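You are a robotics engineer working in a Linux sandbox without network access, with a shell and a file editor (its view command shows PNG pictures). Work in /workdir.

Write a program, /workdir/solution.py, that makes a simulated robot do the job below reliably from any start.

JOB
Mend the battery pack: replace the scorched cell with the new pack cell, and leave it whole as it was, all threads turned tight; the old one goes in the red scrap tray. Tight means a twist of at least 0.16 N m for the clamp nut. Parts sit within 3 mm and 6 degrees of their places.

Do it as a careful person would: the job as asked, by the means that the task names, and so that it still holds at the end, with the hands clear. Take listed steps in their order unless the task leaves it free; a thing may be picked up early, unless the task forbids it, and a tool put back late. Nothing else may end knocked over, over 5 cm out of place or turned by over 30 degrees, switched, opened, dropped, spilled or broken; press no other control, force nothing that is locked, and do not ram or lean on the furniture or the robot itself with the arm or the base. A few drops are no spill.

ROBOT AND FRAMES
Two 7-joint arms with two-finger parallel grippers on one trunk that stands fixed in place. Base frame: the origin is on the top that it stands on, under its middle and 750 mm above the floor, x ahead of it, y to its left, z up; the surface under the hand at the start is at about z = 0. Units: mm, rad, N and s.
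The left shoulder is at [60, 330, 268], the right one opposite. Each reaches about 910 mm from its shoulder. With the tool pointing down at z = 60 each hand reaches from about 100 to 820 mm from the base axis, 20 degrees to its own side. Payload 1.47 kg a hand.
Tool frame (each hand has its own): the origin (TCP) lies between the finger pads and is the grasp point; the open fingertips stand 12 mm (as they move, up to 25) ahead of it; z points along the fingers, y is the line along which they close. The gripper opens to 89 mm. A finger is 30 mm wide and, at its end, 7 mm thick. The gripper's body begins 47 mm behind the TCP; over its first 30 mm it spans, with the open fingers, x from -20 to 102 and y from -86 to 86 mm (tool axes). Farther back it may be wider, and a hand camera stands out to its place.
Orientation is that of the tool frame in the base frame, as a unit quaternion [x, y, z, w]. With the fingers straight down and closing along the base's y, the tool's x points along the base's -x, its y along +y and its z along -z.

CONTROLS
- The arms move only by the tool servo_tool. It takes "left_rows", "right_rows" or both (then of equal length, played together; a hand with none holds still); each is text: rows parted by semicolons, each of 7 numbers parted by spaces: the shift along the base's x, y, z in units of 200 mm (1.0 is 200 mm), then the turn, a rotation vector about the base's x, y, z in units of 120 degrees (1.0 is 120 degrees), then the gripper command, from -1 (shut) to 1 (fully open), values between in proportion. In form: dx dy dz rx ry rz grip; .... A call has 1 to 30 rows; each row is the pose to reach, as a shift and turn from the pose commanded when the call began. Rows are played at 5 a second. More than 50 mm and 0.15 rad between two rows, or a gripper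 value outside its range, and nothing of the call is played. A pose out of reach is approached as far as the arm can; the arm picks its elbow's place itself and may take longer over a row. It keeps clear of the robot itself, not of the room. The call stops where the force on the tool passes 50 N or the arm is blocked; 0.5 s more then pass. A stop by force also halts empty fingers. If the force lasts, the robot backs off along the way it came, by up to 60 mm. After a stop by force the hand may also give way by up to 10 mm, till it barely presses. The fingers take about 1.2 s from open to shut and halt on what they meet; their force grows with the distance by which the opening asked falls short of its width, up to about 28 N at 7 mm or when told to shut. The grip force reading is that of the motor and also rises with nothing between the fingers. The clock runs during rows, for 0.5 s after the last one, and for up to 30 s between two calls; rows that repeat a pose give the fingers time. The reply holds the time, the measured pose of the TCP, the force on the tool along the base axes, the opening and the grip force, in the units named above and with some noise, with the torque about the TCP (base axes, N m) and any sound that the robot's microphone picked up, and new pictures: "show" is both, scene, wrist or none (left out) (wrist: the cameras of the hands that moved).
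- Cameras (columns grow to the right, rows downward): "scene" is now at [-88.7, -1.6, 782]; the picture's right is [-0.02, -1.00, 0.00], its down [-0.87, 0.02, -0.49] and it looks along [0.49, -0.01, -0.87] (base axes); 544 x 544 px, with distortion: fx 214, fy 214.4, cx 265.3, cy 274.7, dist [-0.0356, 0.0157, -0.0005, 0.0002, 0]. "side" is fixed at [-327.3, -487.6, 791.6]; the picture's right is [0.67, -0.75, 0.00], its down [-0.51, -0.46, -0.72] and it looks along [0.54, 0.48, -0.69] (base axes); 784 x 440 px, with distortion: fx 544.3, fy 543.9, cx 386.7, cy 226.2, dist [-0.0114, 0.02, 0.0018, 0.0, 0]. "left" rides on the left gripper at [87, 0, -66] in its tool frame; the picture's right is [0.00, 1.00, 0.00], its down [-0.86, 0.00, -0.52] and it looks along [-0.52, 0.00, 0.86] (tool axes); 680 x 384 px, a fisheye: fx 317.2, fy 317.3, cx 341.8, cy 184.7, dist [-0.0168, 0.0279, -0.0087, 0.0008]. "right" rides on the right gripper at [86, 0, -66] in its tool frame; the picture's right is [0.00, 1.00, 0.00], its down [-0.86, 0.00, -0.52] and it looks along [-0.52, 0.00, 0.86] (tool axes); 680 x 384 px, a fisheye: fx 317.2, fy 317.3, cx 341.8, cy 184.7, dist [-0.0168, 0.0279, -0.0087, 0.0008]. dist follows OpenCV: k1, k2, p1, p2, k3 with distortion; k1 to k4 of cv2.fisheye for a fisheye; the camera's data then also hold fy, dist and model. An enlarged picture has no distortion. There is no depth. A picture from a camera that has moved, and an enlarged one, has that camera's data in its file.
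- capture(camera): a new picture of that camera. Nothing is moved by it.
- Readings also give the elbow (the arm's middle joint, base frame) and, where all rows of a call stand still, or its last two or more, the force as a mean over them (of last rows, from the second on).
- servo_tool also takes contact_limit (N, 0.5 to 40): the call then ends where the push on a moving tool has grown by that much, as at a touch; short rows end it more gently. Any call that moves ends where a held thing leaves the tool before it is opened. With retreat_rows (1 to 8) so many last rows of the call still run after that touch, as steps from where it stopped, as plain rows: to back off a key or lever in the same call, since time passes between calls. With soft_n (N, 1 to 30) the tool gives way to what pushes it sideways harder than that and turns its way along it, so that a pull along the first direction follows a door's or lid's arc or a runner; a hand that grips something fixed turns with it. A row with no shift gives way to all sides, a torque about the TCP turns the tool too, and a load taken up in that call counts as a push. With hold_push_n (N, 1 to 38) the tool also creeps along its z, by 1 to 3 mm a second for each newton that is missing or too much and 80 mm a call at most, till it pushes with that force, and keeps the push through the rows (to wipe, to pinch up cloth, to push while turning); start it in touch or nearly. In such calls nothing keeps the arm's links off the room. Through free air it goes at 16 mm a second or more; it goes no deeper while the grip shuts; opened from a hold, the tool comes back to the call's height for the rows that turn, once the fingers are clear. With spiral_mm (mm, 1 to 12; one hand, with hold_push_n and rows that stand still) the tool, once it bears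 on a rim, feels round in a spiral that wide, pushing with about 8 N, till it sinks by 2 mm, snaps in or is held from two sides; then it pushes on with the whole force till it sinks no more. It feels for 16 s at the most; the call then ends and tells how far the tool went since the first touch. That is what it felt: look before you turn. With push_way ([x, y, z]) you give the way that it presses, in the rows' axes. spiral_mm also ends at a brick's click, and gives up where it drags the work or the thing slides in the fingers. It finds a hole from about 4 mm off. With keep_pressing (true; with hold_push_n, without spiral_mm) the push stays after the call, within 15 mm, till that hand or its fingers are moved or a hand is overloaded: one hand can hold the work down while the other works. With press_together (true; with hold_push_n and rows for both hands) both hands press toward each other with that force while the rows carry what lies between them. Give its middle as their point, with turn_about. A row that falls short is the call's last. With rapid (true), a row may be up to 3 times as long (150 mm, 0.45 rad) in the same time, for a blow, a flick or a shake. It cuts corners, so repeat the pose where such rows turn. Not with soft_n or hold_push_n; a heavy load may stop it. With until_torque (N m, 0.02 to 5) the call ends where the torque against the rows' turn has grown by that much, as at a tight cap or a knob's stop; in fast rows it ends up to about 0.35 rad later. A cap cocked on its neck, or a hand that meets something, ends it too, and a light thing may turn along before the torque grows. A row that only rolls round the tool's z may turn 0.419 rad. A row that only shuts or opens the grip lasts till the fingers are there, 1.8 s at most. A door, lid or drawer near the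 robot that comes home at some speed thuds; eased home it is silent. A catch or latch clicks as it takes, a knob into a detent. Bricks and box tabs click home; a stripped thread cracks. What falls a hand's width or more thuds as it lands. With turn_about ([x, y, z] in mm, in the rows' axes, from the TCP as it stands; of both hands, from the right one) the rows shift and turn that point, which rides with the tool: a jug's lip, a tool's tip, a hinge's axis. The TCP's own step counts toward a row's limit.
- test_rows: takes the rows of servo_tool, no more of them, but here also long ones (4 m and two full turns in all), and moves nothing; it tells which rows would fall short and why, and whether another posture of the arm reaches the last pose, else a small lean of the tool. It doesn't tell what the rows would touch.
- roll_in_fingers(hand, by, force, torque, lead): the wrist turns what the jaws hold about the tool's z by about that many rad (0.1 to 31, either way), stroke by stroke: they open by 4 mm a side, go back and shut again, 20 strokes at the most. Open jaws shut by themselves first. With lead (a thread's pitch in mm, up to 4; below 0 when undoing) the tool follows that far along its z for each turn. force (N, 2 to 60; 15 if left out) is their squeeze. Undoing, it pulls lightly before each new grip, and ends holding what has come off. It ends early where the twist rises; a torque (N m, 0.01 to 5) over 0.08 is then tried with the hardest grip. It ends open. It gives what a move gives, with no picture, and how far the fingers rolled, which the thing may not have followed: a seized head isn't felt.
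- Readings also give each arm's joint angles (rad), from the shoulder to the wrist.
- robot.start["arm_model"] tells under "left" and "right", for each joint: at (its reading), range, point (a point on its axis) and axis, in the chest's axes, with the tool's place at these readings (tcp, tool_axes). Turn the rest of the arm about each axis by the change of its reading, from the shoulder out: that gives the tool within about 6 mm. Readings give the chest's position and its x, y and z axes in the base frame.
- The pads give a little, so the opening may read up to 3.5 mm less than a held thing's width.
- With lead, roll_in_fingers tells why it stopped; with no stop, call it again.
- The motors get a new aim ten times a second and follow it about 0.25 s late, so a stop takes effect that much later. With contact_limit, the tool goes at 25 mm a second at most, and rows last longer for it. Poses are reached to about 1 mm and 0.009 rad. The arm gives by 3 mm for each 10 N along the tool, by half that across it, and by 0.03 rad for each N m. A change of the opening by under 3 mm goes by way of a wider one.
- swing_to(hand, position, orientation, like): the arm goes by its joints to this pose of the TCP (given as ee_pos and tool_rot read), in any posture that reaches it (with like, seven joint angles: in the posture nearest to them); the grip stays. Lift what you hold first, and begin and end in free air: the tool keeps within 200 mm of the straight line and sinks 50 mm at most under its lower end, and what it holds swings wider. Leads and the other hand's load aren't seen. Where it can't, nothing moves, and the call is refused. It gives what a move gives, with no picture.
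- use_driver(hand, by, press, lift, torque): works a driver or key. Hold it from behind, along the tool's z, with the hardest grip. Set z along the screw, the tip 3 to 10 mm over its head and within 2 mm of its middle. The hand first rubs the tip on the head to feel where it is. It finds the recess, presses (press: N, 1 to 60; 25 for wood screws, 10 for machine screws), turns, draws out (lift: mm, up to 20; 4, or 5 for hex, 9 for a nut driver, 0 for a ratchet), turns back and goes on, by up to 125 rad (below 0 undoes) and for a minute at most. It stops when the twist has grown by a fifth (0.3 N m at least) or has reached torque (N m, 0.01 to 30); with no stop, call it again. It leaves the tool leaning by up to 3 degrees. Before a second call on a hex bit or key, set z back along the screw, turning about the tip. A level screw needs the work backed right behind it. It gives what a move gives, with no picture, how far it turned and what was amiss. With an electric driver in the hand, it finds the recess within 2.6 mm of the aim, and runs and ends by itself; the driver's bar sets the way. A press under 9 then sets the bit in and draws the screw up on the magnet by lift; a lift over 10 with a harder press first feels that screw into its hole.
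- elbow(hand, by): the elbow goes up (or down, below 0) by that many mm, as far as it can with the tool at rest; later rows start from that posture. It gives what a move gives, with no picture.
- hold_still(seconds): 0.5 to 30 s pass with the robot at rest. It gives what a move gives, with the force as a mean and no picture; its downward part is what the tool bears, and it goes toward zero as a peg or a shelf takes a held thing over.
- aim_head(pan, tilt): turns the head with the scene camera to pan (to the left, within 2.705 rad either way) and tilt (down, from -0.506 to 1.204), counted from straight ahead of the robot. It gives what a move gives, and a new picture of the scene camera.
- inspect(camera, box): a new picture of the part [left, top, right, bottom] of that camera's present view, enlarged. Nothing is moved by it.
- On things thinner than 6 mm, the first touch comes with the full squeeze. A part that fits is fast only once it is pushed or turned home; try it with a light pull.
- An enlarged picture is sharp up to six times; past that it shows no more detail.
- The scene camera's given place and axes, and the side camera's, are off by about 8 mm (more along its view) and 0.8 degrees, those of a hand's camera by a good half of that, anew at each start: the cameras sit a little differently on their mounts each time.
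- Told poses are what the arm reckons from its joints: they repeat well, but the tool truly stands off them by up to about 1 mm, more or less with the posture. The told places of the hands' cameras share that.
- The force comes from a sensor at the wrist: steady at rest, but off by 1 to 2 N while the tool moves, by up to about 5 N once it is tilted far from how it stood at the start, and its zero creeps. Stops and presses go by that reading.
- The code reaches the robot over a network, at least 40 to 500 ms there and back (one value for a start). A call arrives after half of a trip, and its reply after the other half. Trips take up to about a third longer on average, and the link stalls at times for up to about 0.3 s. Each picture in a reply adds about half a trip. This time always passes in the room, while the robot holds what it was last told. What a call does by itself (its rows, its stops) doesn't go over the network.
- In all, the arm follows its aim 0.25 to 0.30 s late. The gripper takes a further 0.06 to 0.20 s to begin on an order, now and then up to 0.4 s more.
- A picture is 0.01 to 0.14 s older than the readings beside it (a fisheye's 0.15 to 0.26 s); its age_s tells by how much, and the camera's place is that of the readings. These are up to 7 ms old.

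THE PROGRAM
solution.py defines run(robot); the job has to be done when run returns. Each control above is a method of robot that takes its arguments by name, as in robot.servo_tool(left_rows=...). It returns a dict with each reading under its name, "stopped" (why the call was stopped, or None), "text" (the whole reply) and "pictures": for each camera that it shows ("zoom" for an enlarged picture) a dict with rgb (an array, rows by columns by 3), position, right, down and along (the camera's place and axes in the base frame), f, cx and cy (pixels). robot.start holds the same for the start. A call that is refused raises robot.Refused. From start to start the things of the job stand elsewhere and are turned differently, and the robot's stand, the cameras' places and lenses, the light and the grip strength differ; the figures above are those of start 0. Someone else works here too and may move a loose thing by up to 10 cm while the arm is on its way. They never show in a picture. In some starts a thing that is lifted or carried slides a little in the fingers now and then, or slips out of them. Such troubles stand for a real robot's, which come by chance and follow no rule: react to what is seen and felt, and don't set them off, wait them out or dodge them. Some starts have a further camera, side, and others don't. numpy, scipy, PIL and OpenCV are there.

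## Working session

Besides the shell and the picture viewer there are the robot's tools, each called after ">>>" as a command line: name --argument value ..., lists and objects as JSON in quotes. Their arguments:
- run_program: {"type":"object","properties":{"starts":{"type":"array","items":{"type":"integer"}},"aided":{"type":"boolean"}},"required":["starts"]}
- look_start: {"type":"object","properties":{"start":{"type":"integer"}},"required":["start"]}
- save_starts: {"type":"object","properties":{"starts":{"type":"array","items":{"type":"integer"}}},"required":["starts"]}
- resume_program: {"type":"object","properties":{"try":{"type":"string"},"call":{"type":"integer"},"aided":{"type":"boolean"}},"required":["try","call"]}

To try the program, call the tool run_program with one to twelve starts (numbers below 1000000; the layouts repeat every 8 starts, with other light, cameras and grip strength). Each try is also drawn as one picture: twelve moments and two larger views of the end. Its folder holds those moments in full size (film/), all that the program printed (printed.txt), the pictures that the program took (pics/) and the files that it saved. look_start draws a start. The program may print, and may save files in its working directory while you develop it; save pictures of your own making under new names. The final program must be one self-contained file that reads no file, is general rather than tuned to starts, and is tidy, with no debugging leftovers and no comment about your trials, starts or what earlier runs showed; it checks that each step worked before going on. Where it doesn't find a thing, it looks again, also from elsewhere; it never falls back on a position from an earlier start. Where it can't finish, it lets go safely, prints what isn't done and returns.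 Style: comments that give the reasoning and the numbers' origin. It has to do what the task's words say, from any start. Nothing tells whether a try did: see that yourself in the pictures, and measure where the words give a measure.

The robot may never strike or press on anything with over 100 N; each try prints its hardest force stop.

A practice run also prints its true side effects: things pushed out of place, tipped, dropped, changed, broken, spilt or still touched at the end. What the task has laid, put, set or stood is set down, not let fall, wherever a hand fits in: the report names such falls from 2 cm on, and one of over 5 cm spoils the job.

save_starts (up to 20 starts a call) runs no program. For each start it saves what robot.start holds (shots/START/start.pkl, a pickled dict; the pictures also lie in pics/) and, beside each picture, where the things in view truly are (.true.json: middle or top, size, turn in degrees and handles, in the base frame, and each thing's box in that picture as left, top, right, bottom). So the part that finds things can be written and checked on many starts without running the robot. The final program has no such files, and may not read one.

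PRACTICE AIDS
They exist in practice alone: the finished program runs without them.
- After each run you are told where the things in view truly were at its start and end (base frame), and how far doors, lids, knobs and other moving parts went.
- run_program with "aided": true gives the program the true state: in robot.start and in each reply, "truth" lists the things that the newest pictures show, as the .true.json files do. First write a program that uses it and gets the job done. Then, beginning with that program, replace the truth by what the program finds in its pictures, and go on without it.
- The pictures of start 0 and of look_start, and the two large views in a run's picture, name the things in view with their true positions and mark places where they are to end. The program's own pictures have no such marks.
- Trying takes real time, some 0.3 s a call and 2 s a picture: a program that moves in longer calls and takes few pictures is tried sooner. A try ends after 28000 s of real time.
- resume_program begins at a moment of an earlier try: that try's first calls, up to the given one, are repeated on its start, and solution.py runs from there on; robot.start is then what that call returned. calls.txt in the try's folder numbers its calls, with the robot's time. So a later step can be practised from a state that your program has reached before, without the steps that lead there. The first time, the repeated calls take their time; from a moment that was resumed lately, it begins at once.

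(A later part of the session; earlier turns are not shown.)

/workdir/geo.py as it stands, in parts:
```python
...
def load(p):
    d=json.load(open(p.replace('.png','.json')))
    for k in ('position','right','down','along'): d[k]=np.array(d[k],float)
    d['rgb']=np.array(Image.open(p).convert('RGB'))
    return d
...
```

>>> run_program --starts '[16,17,18,19,20,21,22,23]' --aided true

```text
start 16: the program ran to its end; ended at 382 s after 151 calls; force stops 0; side effects: pack dead cell is still touched; picture: runs/016_start16/film.png
truly, at the start (base frame, mm): battery pack base middle [125.0, 43.0, 59.0], turned -83.0 degrees; pack cell middle [121.0, 81.0, 42.0], turned -83.0 degrees; pack cell middle [124.0, 56.0, 42.0], turned -83.0 degrees; pack cell middle [221.0, 313.0, 37.0], turned -66.0 degrees; pack cell middle [130.0, 4.0, 42.0], turned -83.0 degrees; cell spacer middle [125.0, 43.0, 60.0], turned -83.0 degrees; copper bus bar middle [125.0, 43.0, 78.0], turned -83.0 degrees; pressure pad middle [125.0, 43.0, 85.0], turned -83.0 degrees; protection board middle [125.0, 43.0, 94.0], turned -83.0 degrees; pack lid middle [125.0, 43.0, 102.0], turned -83.0 degrees; clamp nut middle [118.0, 106.0, 114.0], turned -83.0 degrees; clamp nut middle [133.0, -21.0, 114.0], turned -83.0 degrees; scorched cell middle [127.0, 30.0, 42.0], turned -83.0 degrees; red scrap tray top [200.0, -357.0, 4.0], turned -75.0 degrees; leaflet middle [319.0, 2.0, 133.0], turned -90.0 degrees; dust blower middle [328.0, 335.0, 56.0], turned -85.0 degrees
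truly, at the end (base frame, mm): battery pack base middle [126.0, 42.0, 59.0], turned -84.0 degrees; pack cell middle [122.0, 81.0, 43.0], turned -84.0 degrees; pack cell middle [124.0, 55.0, 43.0], turned -84.0 degrees; pack cell middle [221.0, 313.0, 37.0], turned -66.0 degrees; pack cell middle [130.0, 4.0, 43.0], turned -84.0 degrees; cell spacer middle [126.0, 42.0, 60.0], turned -84.0 degrees; copper bus bar middle [400.0, -360.0, 11.0], turned -90.0 degrees; pressure pad middle [400.0, -359.0, 4.0], turned -90.0 degrees; protection board middle [325.0, -359.0, 16.0], turned -90.0 degrees; pack lid middle [325.0, -360.0, 5.0], turned -89.0 degrees; clamp nut middle [410.0, -471.0, 8.0], turned 47.0 degrees; clamp nut middle [340.0, -470.0, 8.0], turned 43.0 degrees; scorched cell middle [223.0, -387.0, 87.0], turned 171.0 degrees; red scrap tray top [200.0, -357.0, 4.0], turned -75.0 degrees; scrap tray middle [200.0, -357.0, 13.0], turned -75.0 degrees; pink microfibre cloth middle [317.0, -593.0, 14.0], its own corners [[324.0, -518.0, 1.0], [383.0, -539.0, 4.0], [377.0, -699.0, 1.0], [287.0, -634.0, 14.0]], 29% lying open
HAND carried_old [ 0.7 -0.6 48.3] yaw 1 tilt 0
149 476 t 378.1 r [ 222.4 -387.5  135.1] yaw -190 e [-0.2 -0.3 39.1] f [-0.5  0.5 -0.8] tq 0.01 w 18.4 gf 28.3 q [-2.9  1.4  2.5  3.1 -0.6  1.4  0.4]  
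TROUBLE short
[{'name': 'scorched cell', 'centre': [223.0, -387.0, 87.0], 'size': [18.0, 18.0, 65.0], 'yaw': 171.0, 'tilt': 0, 'foot_top_z': [54.0, 119.0]}]
[{'name': 'scorched cell', 'centre': [223.0, -387.0, 87.0], 'size': [18.0, 18.0, 65.0], 'yaw': 171.0, 'tilt': 0, 'foot_top_z': [54.0, 119.0]}]

start 17: the program ran to its end; ended at 4 s after 2 calls; force stops 0; side effects: none; picture: runs/016_start17/film.png
truly, at the start (base frame, mm): battery pack base middle [131.0, 45.0, 59.0], turned -83.0 degrees; pack cell middle [126.0, 83.0, 42.0], turned -83.0 degrees; pack cell middle [129.0, 58.0, 42.0], turned -83.0 degrees; pack cell middle [170.0, 326.0, 37.0], turned -86.0 degrees; pack cell middle [136.0, 6.0, 42.0], turned -83.0 degrees; cell spacer middle [131.0, 45.0, 60.0], turned -83.0 degrees; copper bus bar middle [131.0, 45.0, 78.0], turned -83.0 degrees; pressure pad middle [131.0, 45.0, 85.0], turned -83.0 degrees; protection board middle [131.0, 45.0, 94.0], turned -83.0 degrees; pack lid middle [131.0, 45.0, 102.0], turned -83.0 degrees; clamp nut middle [123.0, 108.0, 114.0], turned -83.0 degrees; clamp nut middle [139.0, -19.0, 114.0], turned -83.0 degrees; scorched cell middle [132.0, 32.0, 42.0], turned -83.0 degrees; red scrap tray top [189.0, -347.0, 4.0], turned -124.0 degrees; leaflet middle [547.0, 445.0, 133.0], turned -90.0 degrees; dust blower middle [328.0, 335.0, 56.0], turned -85.0 degrees
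truly, at the end (base frame, mm): battery pack base middle [131.0, 45.0, 59.0], turned -83.0 degrees; pack cell middle [126.0, 83.0, 42.0], turned -83.0 degrees; pack cell middle [129.0, 58.0, 42.0], turned -83.0 degrees; pack cell middle [170.0, 326.0, 37.0], turned -86.0 degrees; pack cell middle [136.0, 6.0, 42.0], turned -83.0 degrees; cell spacer middle [131.0, 45.0, 60.0], turned -83.0 degrees; copper bus bar middle [131.0, 45.0, 78.0], turned -83.0 degrees; pressure pad middle [131.0, 45.0, 85.0], turned -83.0 degrees; protection board middle [131.0, 45.0, 94.0], turned -83.0 degrees; pack lid middle [131.0, 45.0, 102.0], turned -83.0 degrees; clamp nut middle [123.0, 108.0, 114.0], turned -83.0 degrees; clamp nut middle [139.0, -19.0, 114.0], turned -83.0 degrees; scorched cell middle [132.0, 32.0, 42.0], turned -83.0 degrees; red scrap tray top [189.0, -347.0, 4.0], turned -124.0 degrees; leaflet middle [318.0, 16.0, 133.0], turned -90.0 degrees; dust blower middle [328.0, 335.0, 56.0], turned -85.0 degrees
3 13 t 4.1 l [408.8 332.  378.9] yaw 90 e [  8.8   2.  -21.1] f [-0.1  0.1 -0.1] tq -0.01 w 88.8 gf 0.1 q [-2.5 -1.6  0.4  1.8  1.1  2.7  3.1]  
TROUBLE short

start 18: the program ran to its end; ended at 693 s after 360 calls; force stops 0; side effects: none; picture: runs/016_start18/film.png
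truly, at the start (base frame, mm): battery pack base middle [139.0, 31.0, 59.0], turned -95.0 degrees; pack cell middle [142.0, 70.0, 42.0], turned -95.0 degrees; pack cell middle [140.0, 44.0, 42.0], turned -95.0 degrees; pack cell middle [200.0, 304.0, 37.0], turned -57.0 degrees; pack cell middle [135.0, -8.0, 42.0], turned -95.0 degrees; cell spacer middle [139.0, 31.0, 60.0], turned -95.0 degrees; copper bus bar middle [139.0, 31.0, 78.0], turned -95.0 degrees; pressure pad middle [139.0, 31.0, 85.0], turned -95.0 degrees; protection board middle [139.0, 31.0, 94.0], turned -95.0 degrees; pack lid middle [139.0, 31.0, 102.0], turned -95.0 degrees; clamp nut middle [145.0, 95.0, 114.0], turned -95.0 degrees; clamp nut middle [133.0, -33.0, 114.0], turned -95.0 degrees; scorched cell middle [137.0, 18.0, 42.0], turned -95.0 degrees; red scrap tray top [210.0, -329.0, 4.0], turned -106.0 degrees; leaflet middle [318.0, 15.0, 133.0], turned -90.0 degrees; cloth tray middle [543.0, -255.0, 11.0], turned -90.0 degrees
truly, at the end (base frame, mm): battery pack base middle [138.0, 30.0, 59.0], turned -95.0 degrees; pack cell middle [142.0, 69.0, 42.0], turned -95.0 degrees; pack cell middle [139.0, 43.0, 43.0], turned -95.0 degrees; pack cell middle [137.0, 17.0, 43.0], turned -152.0 degrees; pack cell middle [134.0, -8.0, 43.0], turned -96.0 degrees; cell spacer middle [138.0, 30.0, 60.0], turned -95.0 degrees; copper bus bar middle [138.0, 30.0, 79.0], turned -95.0 degrees; pressure pad middle [138.0, 31.0, 86.0], turned -96.0 degrees; protection board middle [138.0, 31.0, 96.0], turned -95.0 degrees; pack lid middle [138.0, 30.0, 103.0], turned -95.0 degrees; clamp nut middle [132.0, -33.0, 118.0], turned 157.0 degrees; clamp nut middle [144.0, 94.0, 114.0], turned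 -102.0 degrees; scorched cell middle [233.0, -300.0, 37.0], turned 170.0 degrees; red scrap tray top [210.0, -329.0, 4.0], turned -106.0 degrees; leaflet middle [318.0, 15.0, 133.0], turned -90.0 degrees; dust blower middle [328.0, 335.0, 56.0], turned -85.0 degrees
7  2.7  0.4  0.9  0.4]  
359 961 t 690.2 r [132.8 -33.4 170.5] yaw -148 e [ 0.4 -0.6  0.5] f [ 0.1  0.9 -0.2] tq -0.01 w 35.5 gf 0.2 q [ 0.7 -0.6  0.6  2.7  0.4  1.   0.4]  
360 963 t 692.5 r [138.4  30.5 194.9] yaw -95 e [ 0.4 -0.5 -0.1] f [-0.2  0.7  0.1] tq 0.0 w 35.5 gf 0.0 q [ 0.8 -0.4  0.6  2.4  0.2  1.  -0.3]  
{'name': 'clamp nut', 'centre': [132.0, -33.0, 118.0], 'size': [26.0, 26.0, 15.0], 'yaw': 157.0, 'tilt': 0, 'foot_top_z': [111.0, 126.0], 'c': array([132., -33., 118.])}
FINISHED

start 19: the program ran to its end; ended at 690 s after 354 calls; force stops 0; side effects: none; picture: runs/016_start19/film.png
truly, at the start (base frame, mm): battery pack base middle [108.0, -10.0, 59.0], turned -89.0 degrees; pack cell middle [107.0, 29.0, 42.0], turned -89.0 degrees; pack cell middle [108.0, 3.0, 42.0], turned -89.0 degrees; pack cell middle [201.0, 337.0, 37.0], turned -112.0 degrees; pack cell middle [109.0, -49.0, 42.0], turned -89.0 degrees; cell spacer middle [108.0, -10.0, 60.0], turned -89.0 degrees; copper bus bar middle [108.0, -10.0, 78.0], turned -89.0 degrees; pressure pad middle [108.0, -10.0, 85.0], turned -89.0 degrees; protection board middle [108.0, -10.0, 94.0], turned -89.0 degrees; pack lid middle [108.0, -10.0, 102.0], turned -89.0 degrees; clamp nut middle [106.0, 54.0, 114.0], turned -89.0 degrees; clamp nut middle [110.0, -74.0, 114.0], turned -89.0 degrees; scorched cell middle [108.0, -23.0, 42.0], turned -89.0 degrees; red scrap tray top [204.0, -347.0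, 4.0], turned -64.0 degrees; leaflet middle [301.0, -9.0, 133.0], turned -89.0 degrees; folded t-shirt middle [540.0, 98.0, 31.0], turned 1.0 degrees
truly, at the end (base frame, mm): battery pack base middle [108.0, -12.0, 59.0], turned -90.0 degrees; pack cell middle [108.0, 27.0, 42.0], turned -90.0 degrees; pack cell middle [108.0, 1.0, 43.0], turned -90.0 degrees; pack cell middle [108.0, -24.0, 43.0], turned 158.0 degrees; pack cell middle [108.0, -51.0, 43.0], turned -90.0 degrees; cell spacer middle [108.0, -12.0, 60.0], turned -90.0 degrees; copper bus bar middle [108.0, -12.0, 80.0], turned -90.0 degrees; pressure pad middle [108.0, -12.0, 87.0], turned -90.0 degrees; protection board middle [108.0, -12.0, 97.0], turned -90.0 degrees; pack lid middle [108.0, -12.0, 104.0], turned -90.0 degrees; clamp nut middle [108.0, -76.0, 120.0], turned 106.0 degrees; clamp nut middle [108.0, 52.0, 113.0], turned 161.0 degrees; scorched cell middle [233.0, -373.0, 37.0], turned 170.0 degrees; red scrap tray top [204.0, -347.0, 4.0], turned -64.0 degrees; leaflet middle [301.0, -9.0, 133.0], turned -89.0 degrees; output flange middle [28.0, -185.0, 25.0], turned -102.0 degrees
-0.3  2.9 -0.3  0.9  0.6]  
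353 907 t 687.8 r [109.6 -75.  170.7] yaw -121 e [ 0.5 -0.   0.7] f [-0.3  0.3 -0.2] tq -0.01 w 36.0 gf 0.1 q [ 1.7 -0.7 -0.3  2.8 -0.2  1.1  0.5]  
354 909 t 689.7 r [108.  -10.9 195.2] yaw -89 e [0.  0.1 0.2] f [-0.5  0.4 -0.1] tq 0.0 w 36.0 gf 0.0 q [ 1.9 -0.5 -0.4  2.6 -0.2  1.1  0. ]  
{'name': 'clamp nut', 'centre': [108.0, -76.0, 120.0], 'size': [26.0, 26.0, 15.0], 'yaw': 106.0, 'tilt': 0, 'foot_top_z': [113.0, 128.0], 'c': array([108., -76., 120.])}
FINISHED

start 20: the program ran to its end; ended at 366 s after 151 calls; force stops 0; side effects: pack dead cell is still touched; picture: runs/016_start20/film.png
truly, at the start (base frame, mm): battery pack base middle [136.0, 47.0, 59.0], turned -99.0 degrees; pack cell middle [142.0, 86.0, 42.0], turned -99.0 degrees; pack cell middle [138.0, 60.0, 42.0], turned -99.0 degrees; pack cell middle [219.0, 300.0, 37.0], turned -82.0 degrees; pack cell middle [130.0, 9.0, 42.0], turned -99.0 degrees; cell spacer middle [136.0, 47.0, 60.0], turned -99.0 degrees; copper bus bar middle [136.0, 47.0, 78.0], turned -99.0 degrees; pressure pad middle [136.0, 47.0, 85.0], turned -99.0 degrees; protection board middle [136.0, 47.0, 94.0], turned -99.0 degrees; pack lid middle [136.0, 47.0, 102.0], turned -99.0 degrees; clamp nut middle [146.0, 110.0, 114.0], turned -99.0 degrees; clamp nut middle [126.0, -16.0, 114.0], turned -99.0 degrees; scorched cell middle [134.0, 34.0, 42.0], turned -99.0 degrees; red scrap tray top [183.0, -311.0, 4.0], turned -97.0 degrees; dust blower middle [328.0, 335.0, 56.0], turned -85.0 degrees; leaflet middle [547.0, 445.0, 133.0], turned -90.0 degrees
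truly, at the end (base frame, mm): battery pack base middle [136.0, 46.0, 59.0], turned -99.0 degrees; pack cell middle [142.0, 85.0, 43.0], turned -99.0 degrees; pack cell middle [138.0, 59.0, 43.0], turned -99.0 degrees; pack cell middle [219.0, 300.0, 37.0], turned -82.0 degrees; pack cell middle [130.0, 8.0, 43.0], turned -99.0 degrees; cell spacer middle [136.0, 46.0, 60.0], turned -99.0 degrees; copper bus bar middle [400.0, -361.0, 11.0], turned -90.0 degrees; pressure pad middle [400.0, -361.0, 4.0], turned -90.0 degrees; protection board middle [326.0, -360.0, 16.0], turned -90.0 degrees; pack lid middle [324.0, -361.0, 5.0], turned -90.0 degrees; clamp nut middle [409.0, -471.0, 8.0], turned 47.0 degrees; clamp nut middle [341.0, -470.0, 8.0], turned 48.0 degrees; scorched cell middle [202.0, -278.0, 86.0], turned 170.0 degrees; red scrap tray top [183.0, -311.0, 4.0], turned -97.0 degrees; scrap tray middle [183.0, -311.0, 13.0], turned -97.0 degrees; output flange middle [28.0, -185.0, 25.0], turned -102.0 degrees
HAND carried_old [ 0.4 -0.1 48.1] yaw 0 tilt 1
149 472 t 362.4 r [ 201.5 -278.2  133.5] yaw -190 e [ 0.3 -0.2 37.5] f [ 0.  -0.2 -0.6] tq 0.01 w 18.4 gf 28.1 q [-2.4  1.4  2.7  3.1 -0.4  1.5  0.9]  
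TROUBLE short
[{'name': 'scorched cell', 'centre': [202.0, -278.0, 86.0], 'size': [18.0, 18.0, 65.0], 'yaw': 170.0, 'tilt': 1, 'foot_top_z': [53.0, 118.0]}]
[{'name': 'scorched cell', 'centre': [202.0, -278.0, 86.0], 'size': [18.0, 18.0, 65.0], 'yaw': 170.0, 'tilt': 1, 'foot_top_z': [53.0, 118.0]}]

start 21: the program ran to its end; ended at 371 s after 176 calls; force stops 0; side effects: none; picture: runs/016_start21/film.png
truly, at the start (base frame, mm): battery pack base middle [143.0, 35.0, 59.0], turned -93.0 degrees; pack cell middle [145.0, 74.0, 42.0], turned -93.0 degrees; pack cell middle [144.0, 48.0, 42.0], turned -93.0 degrees; pack cell middle [225.0, 306.0, 37.0], turned -77.0 degrees; pack cell middle [141.0, -4.0, 42.0], turned -93.0 degrees; cell spacer middle [143.0, 35.0, 60.0], turned -93.0 degrees; copper bus bar middle [143.0, 35.0, 78.0], turned -93.0 degrees; pressure pad middle [143.0, 35.0, 85.0], turned -93.0 degrees; protection board middle [143.0, 35.0, 94.0], turned -93.0 degrees; pack lid middle [143.0, 35.0, 102.0], turned -93.0 degrees; clamp nut middle [146.0, 99.0, 114.0], turned -93.0 degrees; clamp nut middle [140.0, -29.0, 114.0], turned -93.0 degrees; scorched cell middle [143.0, 22.0, 42.0], turned -93.0 degrees; red scrap tray top [225.0, -331.0, 4.0], turned -59.0 degrees; leaflet middle [318.0, 15.0, 133.0], turned -90.0 degrees; dust blower middle [328.0, 335.0, 56.0], turned -85.0 degrees
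truly, at the end (base frame, mm): battery pack base middle [140.0, 36.0, 59.0], turned -93.0 degrees; pack cell middle [142.0, 74.0, 43.0], turned -93.0 degrees; pack cell middle [140.0, 49.0, 43.0], turned -93.0 degrees; pack cell middle [139.0, 22.0, 43.0], turned -171.0 degrees; pack cell middle [138.0, -3.0, 43.0], turned -92.0 degrees; cell spacer middle [140.0, 36.0, 60.0], turned -93.0 degrees; copper bus bar middle [400.0, -360.0, 11.0], turned -90.0 degrees; pressure pad middle [400.0, -360.0, 4.0], turned -90.0 degrees; protection board middle [325.0, -361.0, 16.0], turned -90.0 degrees; pack lid middle [325.0, -360.0, 5.0], turned -90.0 degrees; clamp nut middle [410.0, -471.0, 8.0], turned 53.0 degrees; clamp nut middle [340.0, -471.0, 8.0], turned 49.0 degrees; scorched cell middle [253.0, -354.0, 37.0], turned 170.0 degrees; red scrap tray top [221.0, -331.0, 4.0], turned -61.0 degrees; leaflet middle [318.0, 15.0, 133.0], turned -90.0 degrees; output flange middle [28.0, -185.0, 25.0], turned -102.0 degrees
l went since the first touch: [-1.6, 1.5, -0.1]']
175 489 t 368.0 l [139.8  18.4  91.9] yaw 88 e [ 1.2  0.4 -1.7] f [-4.5 -2.   5.6] tq 0.08 w 17.9 gf 28.0 q [ 0.9 -0.1  0.5  2.5 -0.   0.9 -0.2]  
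176 492 t 369.9 l [139.6  18.4  91.8] yaw 88 e [ 1.   0.4 -1.8] f [-0.5 -0.1  0.6] tq 0.0 w 25.2 gf 0.6 q [ 0.9 -0.1  0.5  2.5 -0.   0.9 -0.2]  
177 493 t 371.3 l [143.1  26.2 186.4] yaw 88 e [ 2.6  3.2 -3.6] f [0.  0.2 0. ] tq 0.01 w 25.2 gf 0.2 q [ 0.9 -0.3  0.4  2.4  0.   1.3 -0.3]  
TROUBLE short

start 22: the program ran to its end; ended at 4 s after 2 calls; force stops 0; side effects: none; picture: runs/016_start22/film.png
truly, at the start (base frame, mm): battery pack base middle [131.0, 42.0, 59.0], turned -96.0 degrees; pack cell middle [135.0, 80.0, 42.0], turned -96.0 degrees; pack cell middle [132.0, 55.0, 42.0], turned -96.0 degrees; pack cell middle [224.0, 338.0, 37.0], turned -88.0 degrees; pack cell middle [127.0, 3.0, 42.0], turned -96.0 degrees; cell spacer middle [131.0, 42.0, 60.0], turned -96.0 degrees; copper bus bar middle [131.0, 42.0, 78.0], turned -96.0 degrees; pressure pad middle [131.0, 42.0, 85.0], turned -96.0 degrees; protection board middle [131.0, 42.0, 94.0], turned -96.0 degrees; pack lid middle [131.0, 42.0, 102.0], turned -96.0 degrees; clamp nut middle [137.0, 105.0, 114.0], turned -96.0 degrees; clamp nut middle [124.0, -22.0, 114.0], turned -96.0 degrees; scorched cell middle [129.0, 29.0, 42.0], turned -96.0 degrees; red scrap tray top [200.0, -299.0, 4.0], turned -116.0 degrees; leaflet middle [547.0, 445.0, 133.0], turned -90.0 degrees; leaflet middle [318.0, 15.0, 133.0], turned -90.0 degrees
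truly, at the end (base frame, mm): battery pack base middle [131.0, 42.0, 59.0], turned -96.0 degrees; pack cell middle [135.0, 80.0, 42.0], turned -96.0 degrees; pack cell middle [132.0, 55.0, 42.0], turned -96.0 degrees; pack cell middle [224.0, 338.0, 37.0], turned -88.0 degrees; pack cell middle [127.0, 3.0, 42.0], turned -96.0 degrees; cell spacer middle [131.0, 42.0, 60.0], turned -96.0 degrees; copper bus bar middle [131.0, 42.0, 78.0], turned -96.0 degrees; pressure pad middle [131.0, 42.0, 85.0], turned -96.0 degrees; protection board middle [131.0, 42.0, 94.0], turned -96.0 degrees; pack lid middle [131.0, 42.0, 102.0], turned -96.0 degrees; clamp nut middle [137.0, 105.0, 114.0], turned -96.0 degrees; clamp nut middle [124.0, -22.0, 114.0], turned -96.0 degrees; scorched cell middle [129.0, 29.0, 42.0], turned -96.0 degrees; red scrap tray top [200.0, -299.0, 4.0], turned -116.0 degrees; leaflet middle [318.0, 15.0, 133.0], turned -90.0 degrees; leaflet middle [547.0, 445.0, 133.0], turned -90.0 degrees
3 4 t 3.9 l [417.5 326.7 378.3] yaw 90 e [ 17.5  -3.3 -21.7] f [ 0.1 -0.1 -0.1] tq -0.02 w 88.8 gf 0.0 q [-2.4 -1.6  0.4  1.8  1.2  2.7  3.1]  
TROUBLE short

start 23: the program ran to its end; ended at 685 s after 357 calls; force stops 0; side effects: none; picture: runs/016_start23/film.png
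truly, at the start (base frame, mm): battery pack base middle [125.0, 14.0, 59.0], turned -82.0 degrees; pack cell middle [120.0, 53.0, 42.0], turned -82.0 degrees; pack cell middle [123.0, 27.0, 42.0], turned -82.0 degrees; pack cell middle [170.0, 324.0, 37.0], turned -109.0 degrees; pack cell middle [130.0, -25.0, 42.0], turned -82.0 degrees; cell spacer middle [125.0, 14.0, 60.0], turned -82.0 degrees; copper bus bar middle [125.0, 14.0, 78.0], turned -82.0 degrees; pressure pad middle [125.0, 14.0, 85.0], turned -82.0 degrees; protection board middle [125.0, 14.0, 94.0], turned -82.0 degrees; pack lid middle [125.0, 14.0, 102.0], turned -82.0 degrees; clamp nut middle [117.0, 77.0, 114.0], turned -82.0 degrees; clamp nut middle [133.0, -50.0, 114.0], turned -82.0 degrees; scorched cell middle [127.0, 1.0, 42.0], turned -82.0 degrees; red scrap tray top [223.0, -371.0, 4.0], turned -105.0 degrees; leaflet middle [318.0, 15.0, 133.0], turned -90.0 degrees; folded t-shirt middle [540.0, 98.0, 31.0], turned 1.0 degrees
truly, at the end (base frame, mm): battery pack base middle [125.0, 13.0, 59.0], turned -82.0 degrees; pack cell middle [120.0, 52.0, 42.0], turned -82.0 degrees; pack cell middle [124.0, 26.0, 43.0], turned -82.0 degrees; pack cell middle [127.0, 1.0, 43.0], turned 170.0 degrees; pack cell middle [131.0, -25.0, 43.0], turned -82.0 degrees; cell spacer middle [125.0, 13.0, 60.0], turned -82.0 degrees; copper bus bar middle [125.0, 14.0, 80.0], turned -83.0 degrees; pressure pad middle [125.0, 13.0, 87.0], turned -83.0 degrees; protection board middle [125.0, 14.0, 96.0], turned -82.0 degrees; pack lid middle [125.0, 14.0, 103.0], turned -82.0 degrees; clamp nut middle [134.0, -50.0, 119.0], turned -116.0 degrees; clamp nut middle [117.0, 77.0, 114.0], turned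 -104.0 degrees; scorched cell middle [244.0, -341.0, 37.0], turned 170.0 degrees; red scrap tray top [223.0, -371.0, 4.0], turned -105.0 degrees; leaflet middle [318.0, 15.0, 133.0], turned -90.0 degrees; output flange middle [28.0, -185.0, 25.0], turned -102.0 degrees
2.8  0.2  0.9  0.4]  
356 883 t 682.1 r [134.2 -50.3 170.1] yaw -135 e [ 0.3 -0.9  0.1] f [ 0.8 -0.1  0.4] tq -0.02 w 36.0 gf 0.1 q [ 1.  -0.6  0.3  2.7  0.2  1.   0.4]  
357 885 t 684.4 r [124.7  14.2 194.9] yaw -82 e [-0.3  0.2 -0.1] f [ 0.7 -0.2  0.3] tq -0.01 w 36.0 gf 0.0 q [ 1.2 -0.4  0.2  2.5  0.1  1.  -0.4]  
{'name': 'clamp nut', 'centre': [134.0, -50.0, 119.0], 'size': [26.0, 26.0, 15.0], 'yaw': -116.0, 'tilt': 0, 'foot_top_z': [111.0, 126.0], 'c': array([134., -50., 119.])}
FINISHED
```

```bash
cd /workdir; for d in $(ls -d runs/* | tail -8); do echo $d; grep -E "TROUBLE|FINISHED|slot|Error" $d/printed.txt | cut -c1-300; done
```

```text
runs/016_start16
slot 13
TROUBLE short
runs/016_start17
TROUBLE short
runs/016_start18
slot 13
TROUBLE stuck copper bus bar 0
FINISHED
runs/016_start19
slot 13
FINISHED
runs/016_start20
slot 13
TROUBLE short
runs/016_start21
slot 13
TROUBLE stuck pack cell 0
TROUBLE stuck pack cell 1
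TROUBLE short
runs/016_start22
TROUBLE short
runs/016_start23
slot 13
FINISHED
```

```bash
cd /workdir && for s in 16 18 19 20 21 23; do echo $s; grep INHAND runs/016_start$s/printed.txt | awk '{$1="";print}' | sed 's/held_/h/;s/carried_/c/;s/beside_/b/;s/over_/o/;s/ yaw / /;s/ tilt /,/;s/\[ */[/' | tr '\n' ';' | cut -c1-1500; echo; done; tail -14 runs/016_start21/printed.txt | cut -c1-330; python3 - <<'EOF'
import pickle,glob
for i in range(16):
    try: s=pickle.load(open(f'/workdir/shots/{i}/start.pkl','rb'))
    except: continue
    print(i,s['left_ee_pos'],[round(x,1) for x in s['left_joint angles']],s['right_ee_pos'],[round(x,1) for x in s['right_joint angles']])
EOF
```

```text
16
 hnut [0.7 0.2 19.7] 142,0; cnut [-0. 0.2 19.6] 133,0; hnut [-0.4 0.1 20.4] 137,0; cnut [0.3 -0.6 20. ] 137,0; hlid [0.3 -0.2 21.3] 0,0; clid [0.2 1.2 21.9] 1,0; hboard [0.5 -0.3 21.3] 0,0; cboard [0.3 -0.2 20.4] 0,0; hpad [0.7 -0.1 22.5] 0,0; cpad [0.3 0.2 22.4] 0,0; hbar [-0. -0.1 21.9] 0,0; cbar [0.8 0. 22.3] 0,0; hold [1.2 -0.3 48.7] 0,0; cold [0.7 -0.6 48.3] 1,0;

18
 hnut [-0. -0.2 20. ] 144,0; cnut [-0.3 0.4 20. ] 143,0; hnut [0.2 0.6 20. ] 145,0; cnut [0.5 -0.1 20.1] 145,0; hlid [0.4 -0. 21.3] 0,0; clid [0.6 0.1 21.6] 0,0; hboard [0.7 0.3 20.1] 0,1; cboard [0.5 -0.3 20.5] 0,1; hpad [0.2 -0. 22.1] 0,0; cpad [0.9 0.1 21.5] 0,0; hbar [1. 0.2 22.4] 0,0; cbar [0.9 0.3 22.8] 0,0; hold [0.4 0.4 47.9] 0,1; cold [1. 0.4 47.6] 0,1; hnew [5. -0.3 45.1] 123,0; hole [5.1 0.2 44.6] 123,0; onew [5.3 0.1 44.7] 123,0; hbar [-0.2 0.5 23.6] 0,0; bbar [0.7 0.2 22.6] 0,0; obar [-0.6 0.4 22.7] 0,0; hpad [1. 0.4 22.7] 0,0; bpad [-0.2 -0.5 21.9] 0,0; opad [0.3 0.2 22.1] 0,0; hboard [0. -0.4 20.7] 0,0; bboard [-0.6 -0.4 20.7] 0,0; oboard [-0.4 -0.4 21.2] 0,0; hlid [0.3 0.3 22.3] 0,0; blid [0.7 0.1 22.1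] 0,0; olid [0.2 -0.2 21.8] 0,0; hnut [-0.4 -0.3 21.4] 143,0; bnut [-1.3 -0.5 20.7] 144,0; onut [-0.7 0.3 21.1] 144,0; hnut [-0.3 0.1 20.6] 144,0; bnut [-0.4 0.2 19.8] 144,0; onut [-0.8 -0.1 20.1] 145,0;

19
 hnut [0.4 -0.6 20.2] 141,0; cnut [0.9 0.6 20.5] 141,0; hnut [-0.7 -0.2 20.2] 143,0; cnut [-0.8 -0.1 20.1] 143,0; hlid [0.5 0.8 20.8] 0,0; clid [0.8 -0.3 20.7] 0,0; hboard [0.5 0.2 20.8] 0,0; cboard [-0.1 0.4 20.9] 0,0; hpad [1.2 0.1 22.5] 0,0; cpad [0.8 0.1 22. ] 0,0; hbar [0.4 0.3 22.1] 0,0; cbar [0.4 0.3 22.3] 0,0; hold [0.8 -0.2 47.2] 0,0; cold [0.9 0.1 47.1] 0,0; hnew [4.4 0.4 44.3] 68,1; hole [4.7 0.1 44.3] 68,0; onew [4.5 0. 44. ] 68,1; hbar [1.4 0.3 23.4] 0,0; bbar [1.5 -0.1 22.8] 0,0; obar [1.4 0.1 23.5] 0,0; hpad [0.3 0.8 22.1] 0,0; bpad [0.9 0.5 22. ] 0,0; opad [0.6 0. 22.1] 0,0; hboard [0.2 0.5 20.9] 0,0; bboard [1. 0.5 21.2] 0,0; oboard [1.3 -0.1 21.1] 0,0; hlid [-0.1 0. 21.6] 0,0; blid [0.6 -0. 21.3] 0,0; olid [0.1 0.2 21.1] 0,0; hnut [-0.1 0.4 19.9] 140,0; bnut [0.2 0.3 19.9] 140,0; onut [-0.1 0.4 20.1] 140,0; hnut [0.2 0.4 20.5] 142,0; bnut [-0.1 0.3 20.8] 142,0; onut [0. -0.2 20.3] 143,0;

20
 hnut [0.1 0.2 19.8] 138,0; cnut [0.7 -0.3 19.6] 138,0; hnut [0.1 -0.2 20.3] 138,0; cnut [-0.7 0.3 21. ] 137,0; hlid [0.2 -0.1 21.2] 0,0; clid [-0.8 0.2 20.6] 0,0; hboard [0.2 0.5 19.8] 0,0; cboard [-0.8 0.6 19.5] 0,0; hpad [-0.2 0. 22.2] 0,0; cpad [-0.9 0. 21.9] 0,0; hbar [-0.2 -0. 22.8] 0,0; cbar [-1. -0.1 22.6] 0,0; hold [0.7 0.3 47.8] 0,0; cold [0.4 -0.1 48.1] 0,1;

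21
 hnut [0.7 0.8 20.1] 139,0; cnut [0.6 0.4 19.3] 139,0; hnut [-0.2 1.4 19.9] 143,1; cnut [-0.6 0.1 20.1] 143,0; hlid [0.5 -0.7 21.3] 0,0; clid [0. 0.7 21.3] 0,0; hboard [0.1 -0.9 20.1] 0,0; cboard [-0.3 0.1 20.9] 0,0; hpad [0.1 -0.7 21.9] 0,0; cpad [-0.4 0.4 23.4] 0,0; hbar [-0.1 -1.5 22.6] 0,0; cbar [-0.6 0.9 23.5] 0,1; hold [0.6 0.1 47.7] 0,2; cold [-0.7 0.6 48. ] 0,2; hnew [5.9 -0.2 45.4] 103,1; hole [6.5 0.1 45.1] 103,1; onew [5.7 -0.4 45.6] 103,1;

23
 hnut [0.6 -0.2 20.5] 138,0; cnut [0.8 -0.5 20. ] 138,0; hnut [-1.1 -0.1 20.5] 144,0; cnut [-1. 0. 20.3] 144,0; hlid [-0.5 0.3 21. ] 0,0; clid [0.1 -0.1 20.7] 0,0; hboard [-0.8 -0.2 20.3] 0,0; cboard [-0.6 0.1 19.9] 0,0; hpad [0.5 0.4 22.1] 0,0; cpad [-0.2 -0.1 22.4] 0,0; hbar [0.2 -0.1 22.8] 0,0; cbar [-0.1 -0.3 22.7] 0,0; hold [0.2 0.4 47.5] 0,0; cold [-0.5 0.3 48. ] 0,0; hnew [5.3 -0.2 45.6] 71,0; hole [5.2 -0.1 45.3] 71,0; onew [6.2 0.1 45.3] 71,0; hbar [1. -0.1 23.6] 0,0; bbar [0.9 0.2 22.7] 0,0; obar [0.1 0.3 22.8] 0,0; hpad [0.1 0.1 22.5] 0,0; bpad [0.1 0.2 21.5] 0,0; opad [-0.6 0.2 21.7] 0,0; hboard [-0.1 0.5 21.2] 0,0; bboard [0.3 0.5 20.7] 0,0; oboard [0.4 0.3 20.7] 0,0; hlid [0.2 0.4 21.2] 0,0; blid [0.1 0.2 20.7] 0,0; olid [0.6 0.3 21.6] 0,0; hnut [1.1 0.1 20.6] 137,0; bnut [0.4 0.2 21. ] 137,0; onut [0.5 0.2 20.2] 138,0; hnut [-0.2 0.2 20.7] 144,0; bnut [-0.4 0.1 20.1] 144,0; onut [-0.2 0.2 19.7] 144,0;

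   INHAND hole [ 6.5  0.1 45.1] yaw 103 tilt 1
168 441 t 341.6 l [140.2  16.3 214.9] yaw 88 e [-0.1 -0.2  0.8] f [-0.1  0.5 -0.3] tq 0.01 w 17.9 gf 27.9 q [ 0.9 -0.3  0.4  2.3  0.   1.3 -0.3]  
169 442 t 342.7 l [140.4  16.7 159.5] yaw 88 e [0.1 0.2 0.4] f [-0.2  0.3 -0.2] tq 0.01 w 17.9 gf 27.9 q [ 0.9 -0.2  0.4  2.4  0.   1.2 -0.3]  
   INHAND over_new [ 5.7 -0.4 45.6] yaw 103 tilt 1
172 448 t 346.0 l [141.2  16.4 141.1] yaw 88 e [ 0.9 -0.1 41.5] f [0.  0.5 1. ] tq 0.01 w 17.9 gf 28.1 q [ 0.9 -0.2  0.4  2.5  0.   1.1 -0.3] stopped in row 12 (left hand): the force on the tool changed by as much as was asked; the commanded  
TROUBLE stuck pack cell 0
173 449 t 347.2 l [140.5  16.  140.6] yaw 88 e [ 0.2 -0.5 47. ] f [-0.1  0.2 -0.1] tq 0.01 w 17.9 gf 27.7 q [ 0.9 -0.2  0.4  2.5  0.   1.1 -0.3] stopped in row 3 (left hand): the force on the tool changed by as much as was asked; the commanded p 
TROUBLE stuck pack cell 1
174 487 t 367.2 l [138.6  18.   91.9] yaw 88 e [ -1.7   1.5 -48.7] f [-1.   0.5  6.5] tq 0.0 w 17.9 gf 28.2 q [ 0.9 -0.1  0.5  2.5 -0.   0.9 -0.2]  ['the left tool went since the first touch: [-1.6, 1.5, -0.1]']
175 489 t 368.0 l [139.8  18.4  91.9] yaw 88 e [ 1.2  0.4 -1.7] f [-4.5 -2.   5.6] tq 0.08 w 17.9 gf 28.0 q [ 0.9 -0.1  0.5  2.5 -0.   0.9 -0.2]  
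176 492 t 369.9 l [139.6  18.4  91.8] yaw 88 e [ 1.   0.4 -1.8] f [-0.5 -0.1  0.6] tq 0.0 w 25.2 gf 0.6 q [ 0.9 -0.1  0.5  2.5 -0.   0.9 -0.2]  
177 493 t 371.3 l [143.1  26.2 186.4] yaw 88 e [ 2.6  3.2 -3.6] f [0.  0.2 0. ] tq 0.01 w 25.2 gf 0.2 q [ 0.9 -0.3  0.4  2.4  0.   1.3 -0.3]  
TROUBLE short
                                                                                                                                                                                                                                                                                                                                          
0 [398.0, 235.8, 295.6] [0.6, -0.5, -0.3, 2.3, -0.1, 1.3, -2.7] [373.1, -118.3, 353.2] [1.1, -0.4, -0.4, 2.0, -0.1, 1.5, -2.4]
1 [380.9, 263.9, 293.9] [1.0, -0.7, -0.6, 2.3, -0.4, 1.4, -2.6] [387.0, -62.7, 305.6] [0.7, -0.2, 0.0, 2.0, 0.0, 1.3, -2.5]
3 [442.1, 137.0, 282.7] [1.3, -0.2, -0.8, 2.1, -0.2, 1.3, -2.5] [417.6, -199.8, 275.3] [1.4, -0.6, -0.9, 2.2, -0.4, 1.3, -2.4]
4 [446.1, 357.3, 297.6] [-0.6, -0.4, 0.5, 2.2, 0.2, 1.3, 2.9] [384.8, -73.1, 353.0] [0.6, -0.2, 0.0, 1.9, 0.0, 1.4, -2.5]
5 [400.2, 232.6, 282.9] [1.4, -0.7, -0.9, 2.3, -0.5, 1.4, -2.4] [382.2, -85.7, 350.9] [0.8, -0.3, -0.1, 1.9, -0.0, 1.4, -2.5]
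6 [445.8, 253.5, 316.6] [1.1, -0.4, -0.8, 2.1, -0.3, 1.4, -2.7] [378.8, -96.9, 306.8] [0.8, -0.3, -0.2, 2.1, -0.1, 1.3, -2.5]
7 [358.8, 156.4, 337.8] [1.1, -0.5, -0.4, 2.2, -0.2, 1.5, -2.4] [425.2, -182.1, 290.4] [1.4, -0.5, -0.9, 2.1, -0.4, 1.3, -2.4]
8 [371.7, 274.5, 302.3] [1.4, -0.9, -0.8, 2.3, -0.6, 1.6, -2.3] [382.3, -84.3, 298.7] [0.8, -0.3, -0.1, 2.1, -0.0, 1.3, -2.5]
9 [383.4, 259.3, 319.5] [0.7, -0.6, -0.4, 2.2, -0.2, 1.4, -2.7] [449.7, -108.6, 284.5] [0.5, -0.1, -0.0, 2.0, -0.0, 1.3, -2.6]
10 [399.7, 233.5, 320.3] [1.4, -0.7, -0.8, 2.2, -0.5, 1.5, -2.4] [383.5, -79.9, 352.0] [0.8, -0.2, -0.1, 1.9, -0.0, 1.4, -2.5]
11 [375.1, 111.4, 334.4] [1.1, -0.4, -0.4, 2.1, -0.1, 1.4, -2.4] [402.4, -227.4, 293.1] [1.3, -0.7, -0.8, 2.2, -0.5, 1.4, -2.4]
12 [393.4, 244.8, 322.9] [1.0, -0.6, -0.6, 2.2, -0.3, 1.4, -2.6] [387.3, -57.6, 337.4] [0.6, -0.2, 0.1, 1.9, 0.0, 1.4, -2.5]
13 [414.7, 284.0, 284.4] [1.0, -0.6, -0.7, 2.3, -0.4, 1.3, -2.7] [381.9, -84.4, 363.3] [0.8, -0.2, -0.1, 1.9, -0.0, 1.5, -2.5]
14 [389.7, 249.2, 328.4] [0.7, -0.5, -0.4, 2.2, -0.2, 1.4, -2.7] [383.1, -81.0, 311.5] [0.8, -0.2, -0.1, 2.1, -0.0, 1.3, -2.5]
15 [416.6, 200.2, 309.8] [1.1, -0.4, -0.6, 2.1, -0.2, 1.4, -2.6] [362.4, -148.0, 313.0] [1.1, -0.5, -0.4, 2.2, -0.2, 1.4, -2.4]
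```

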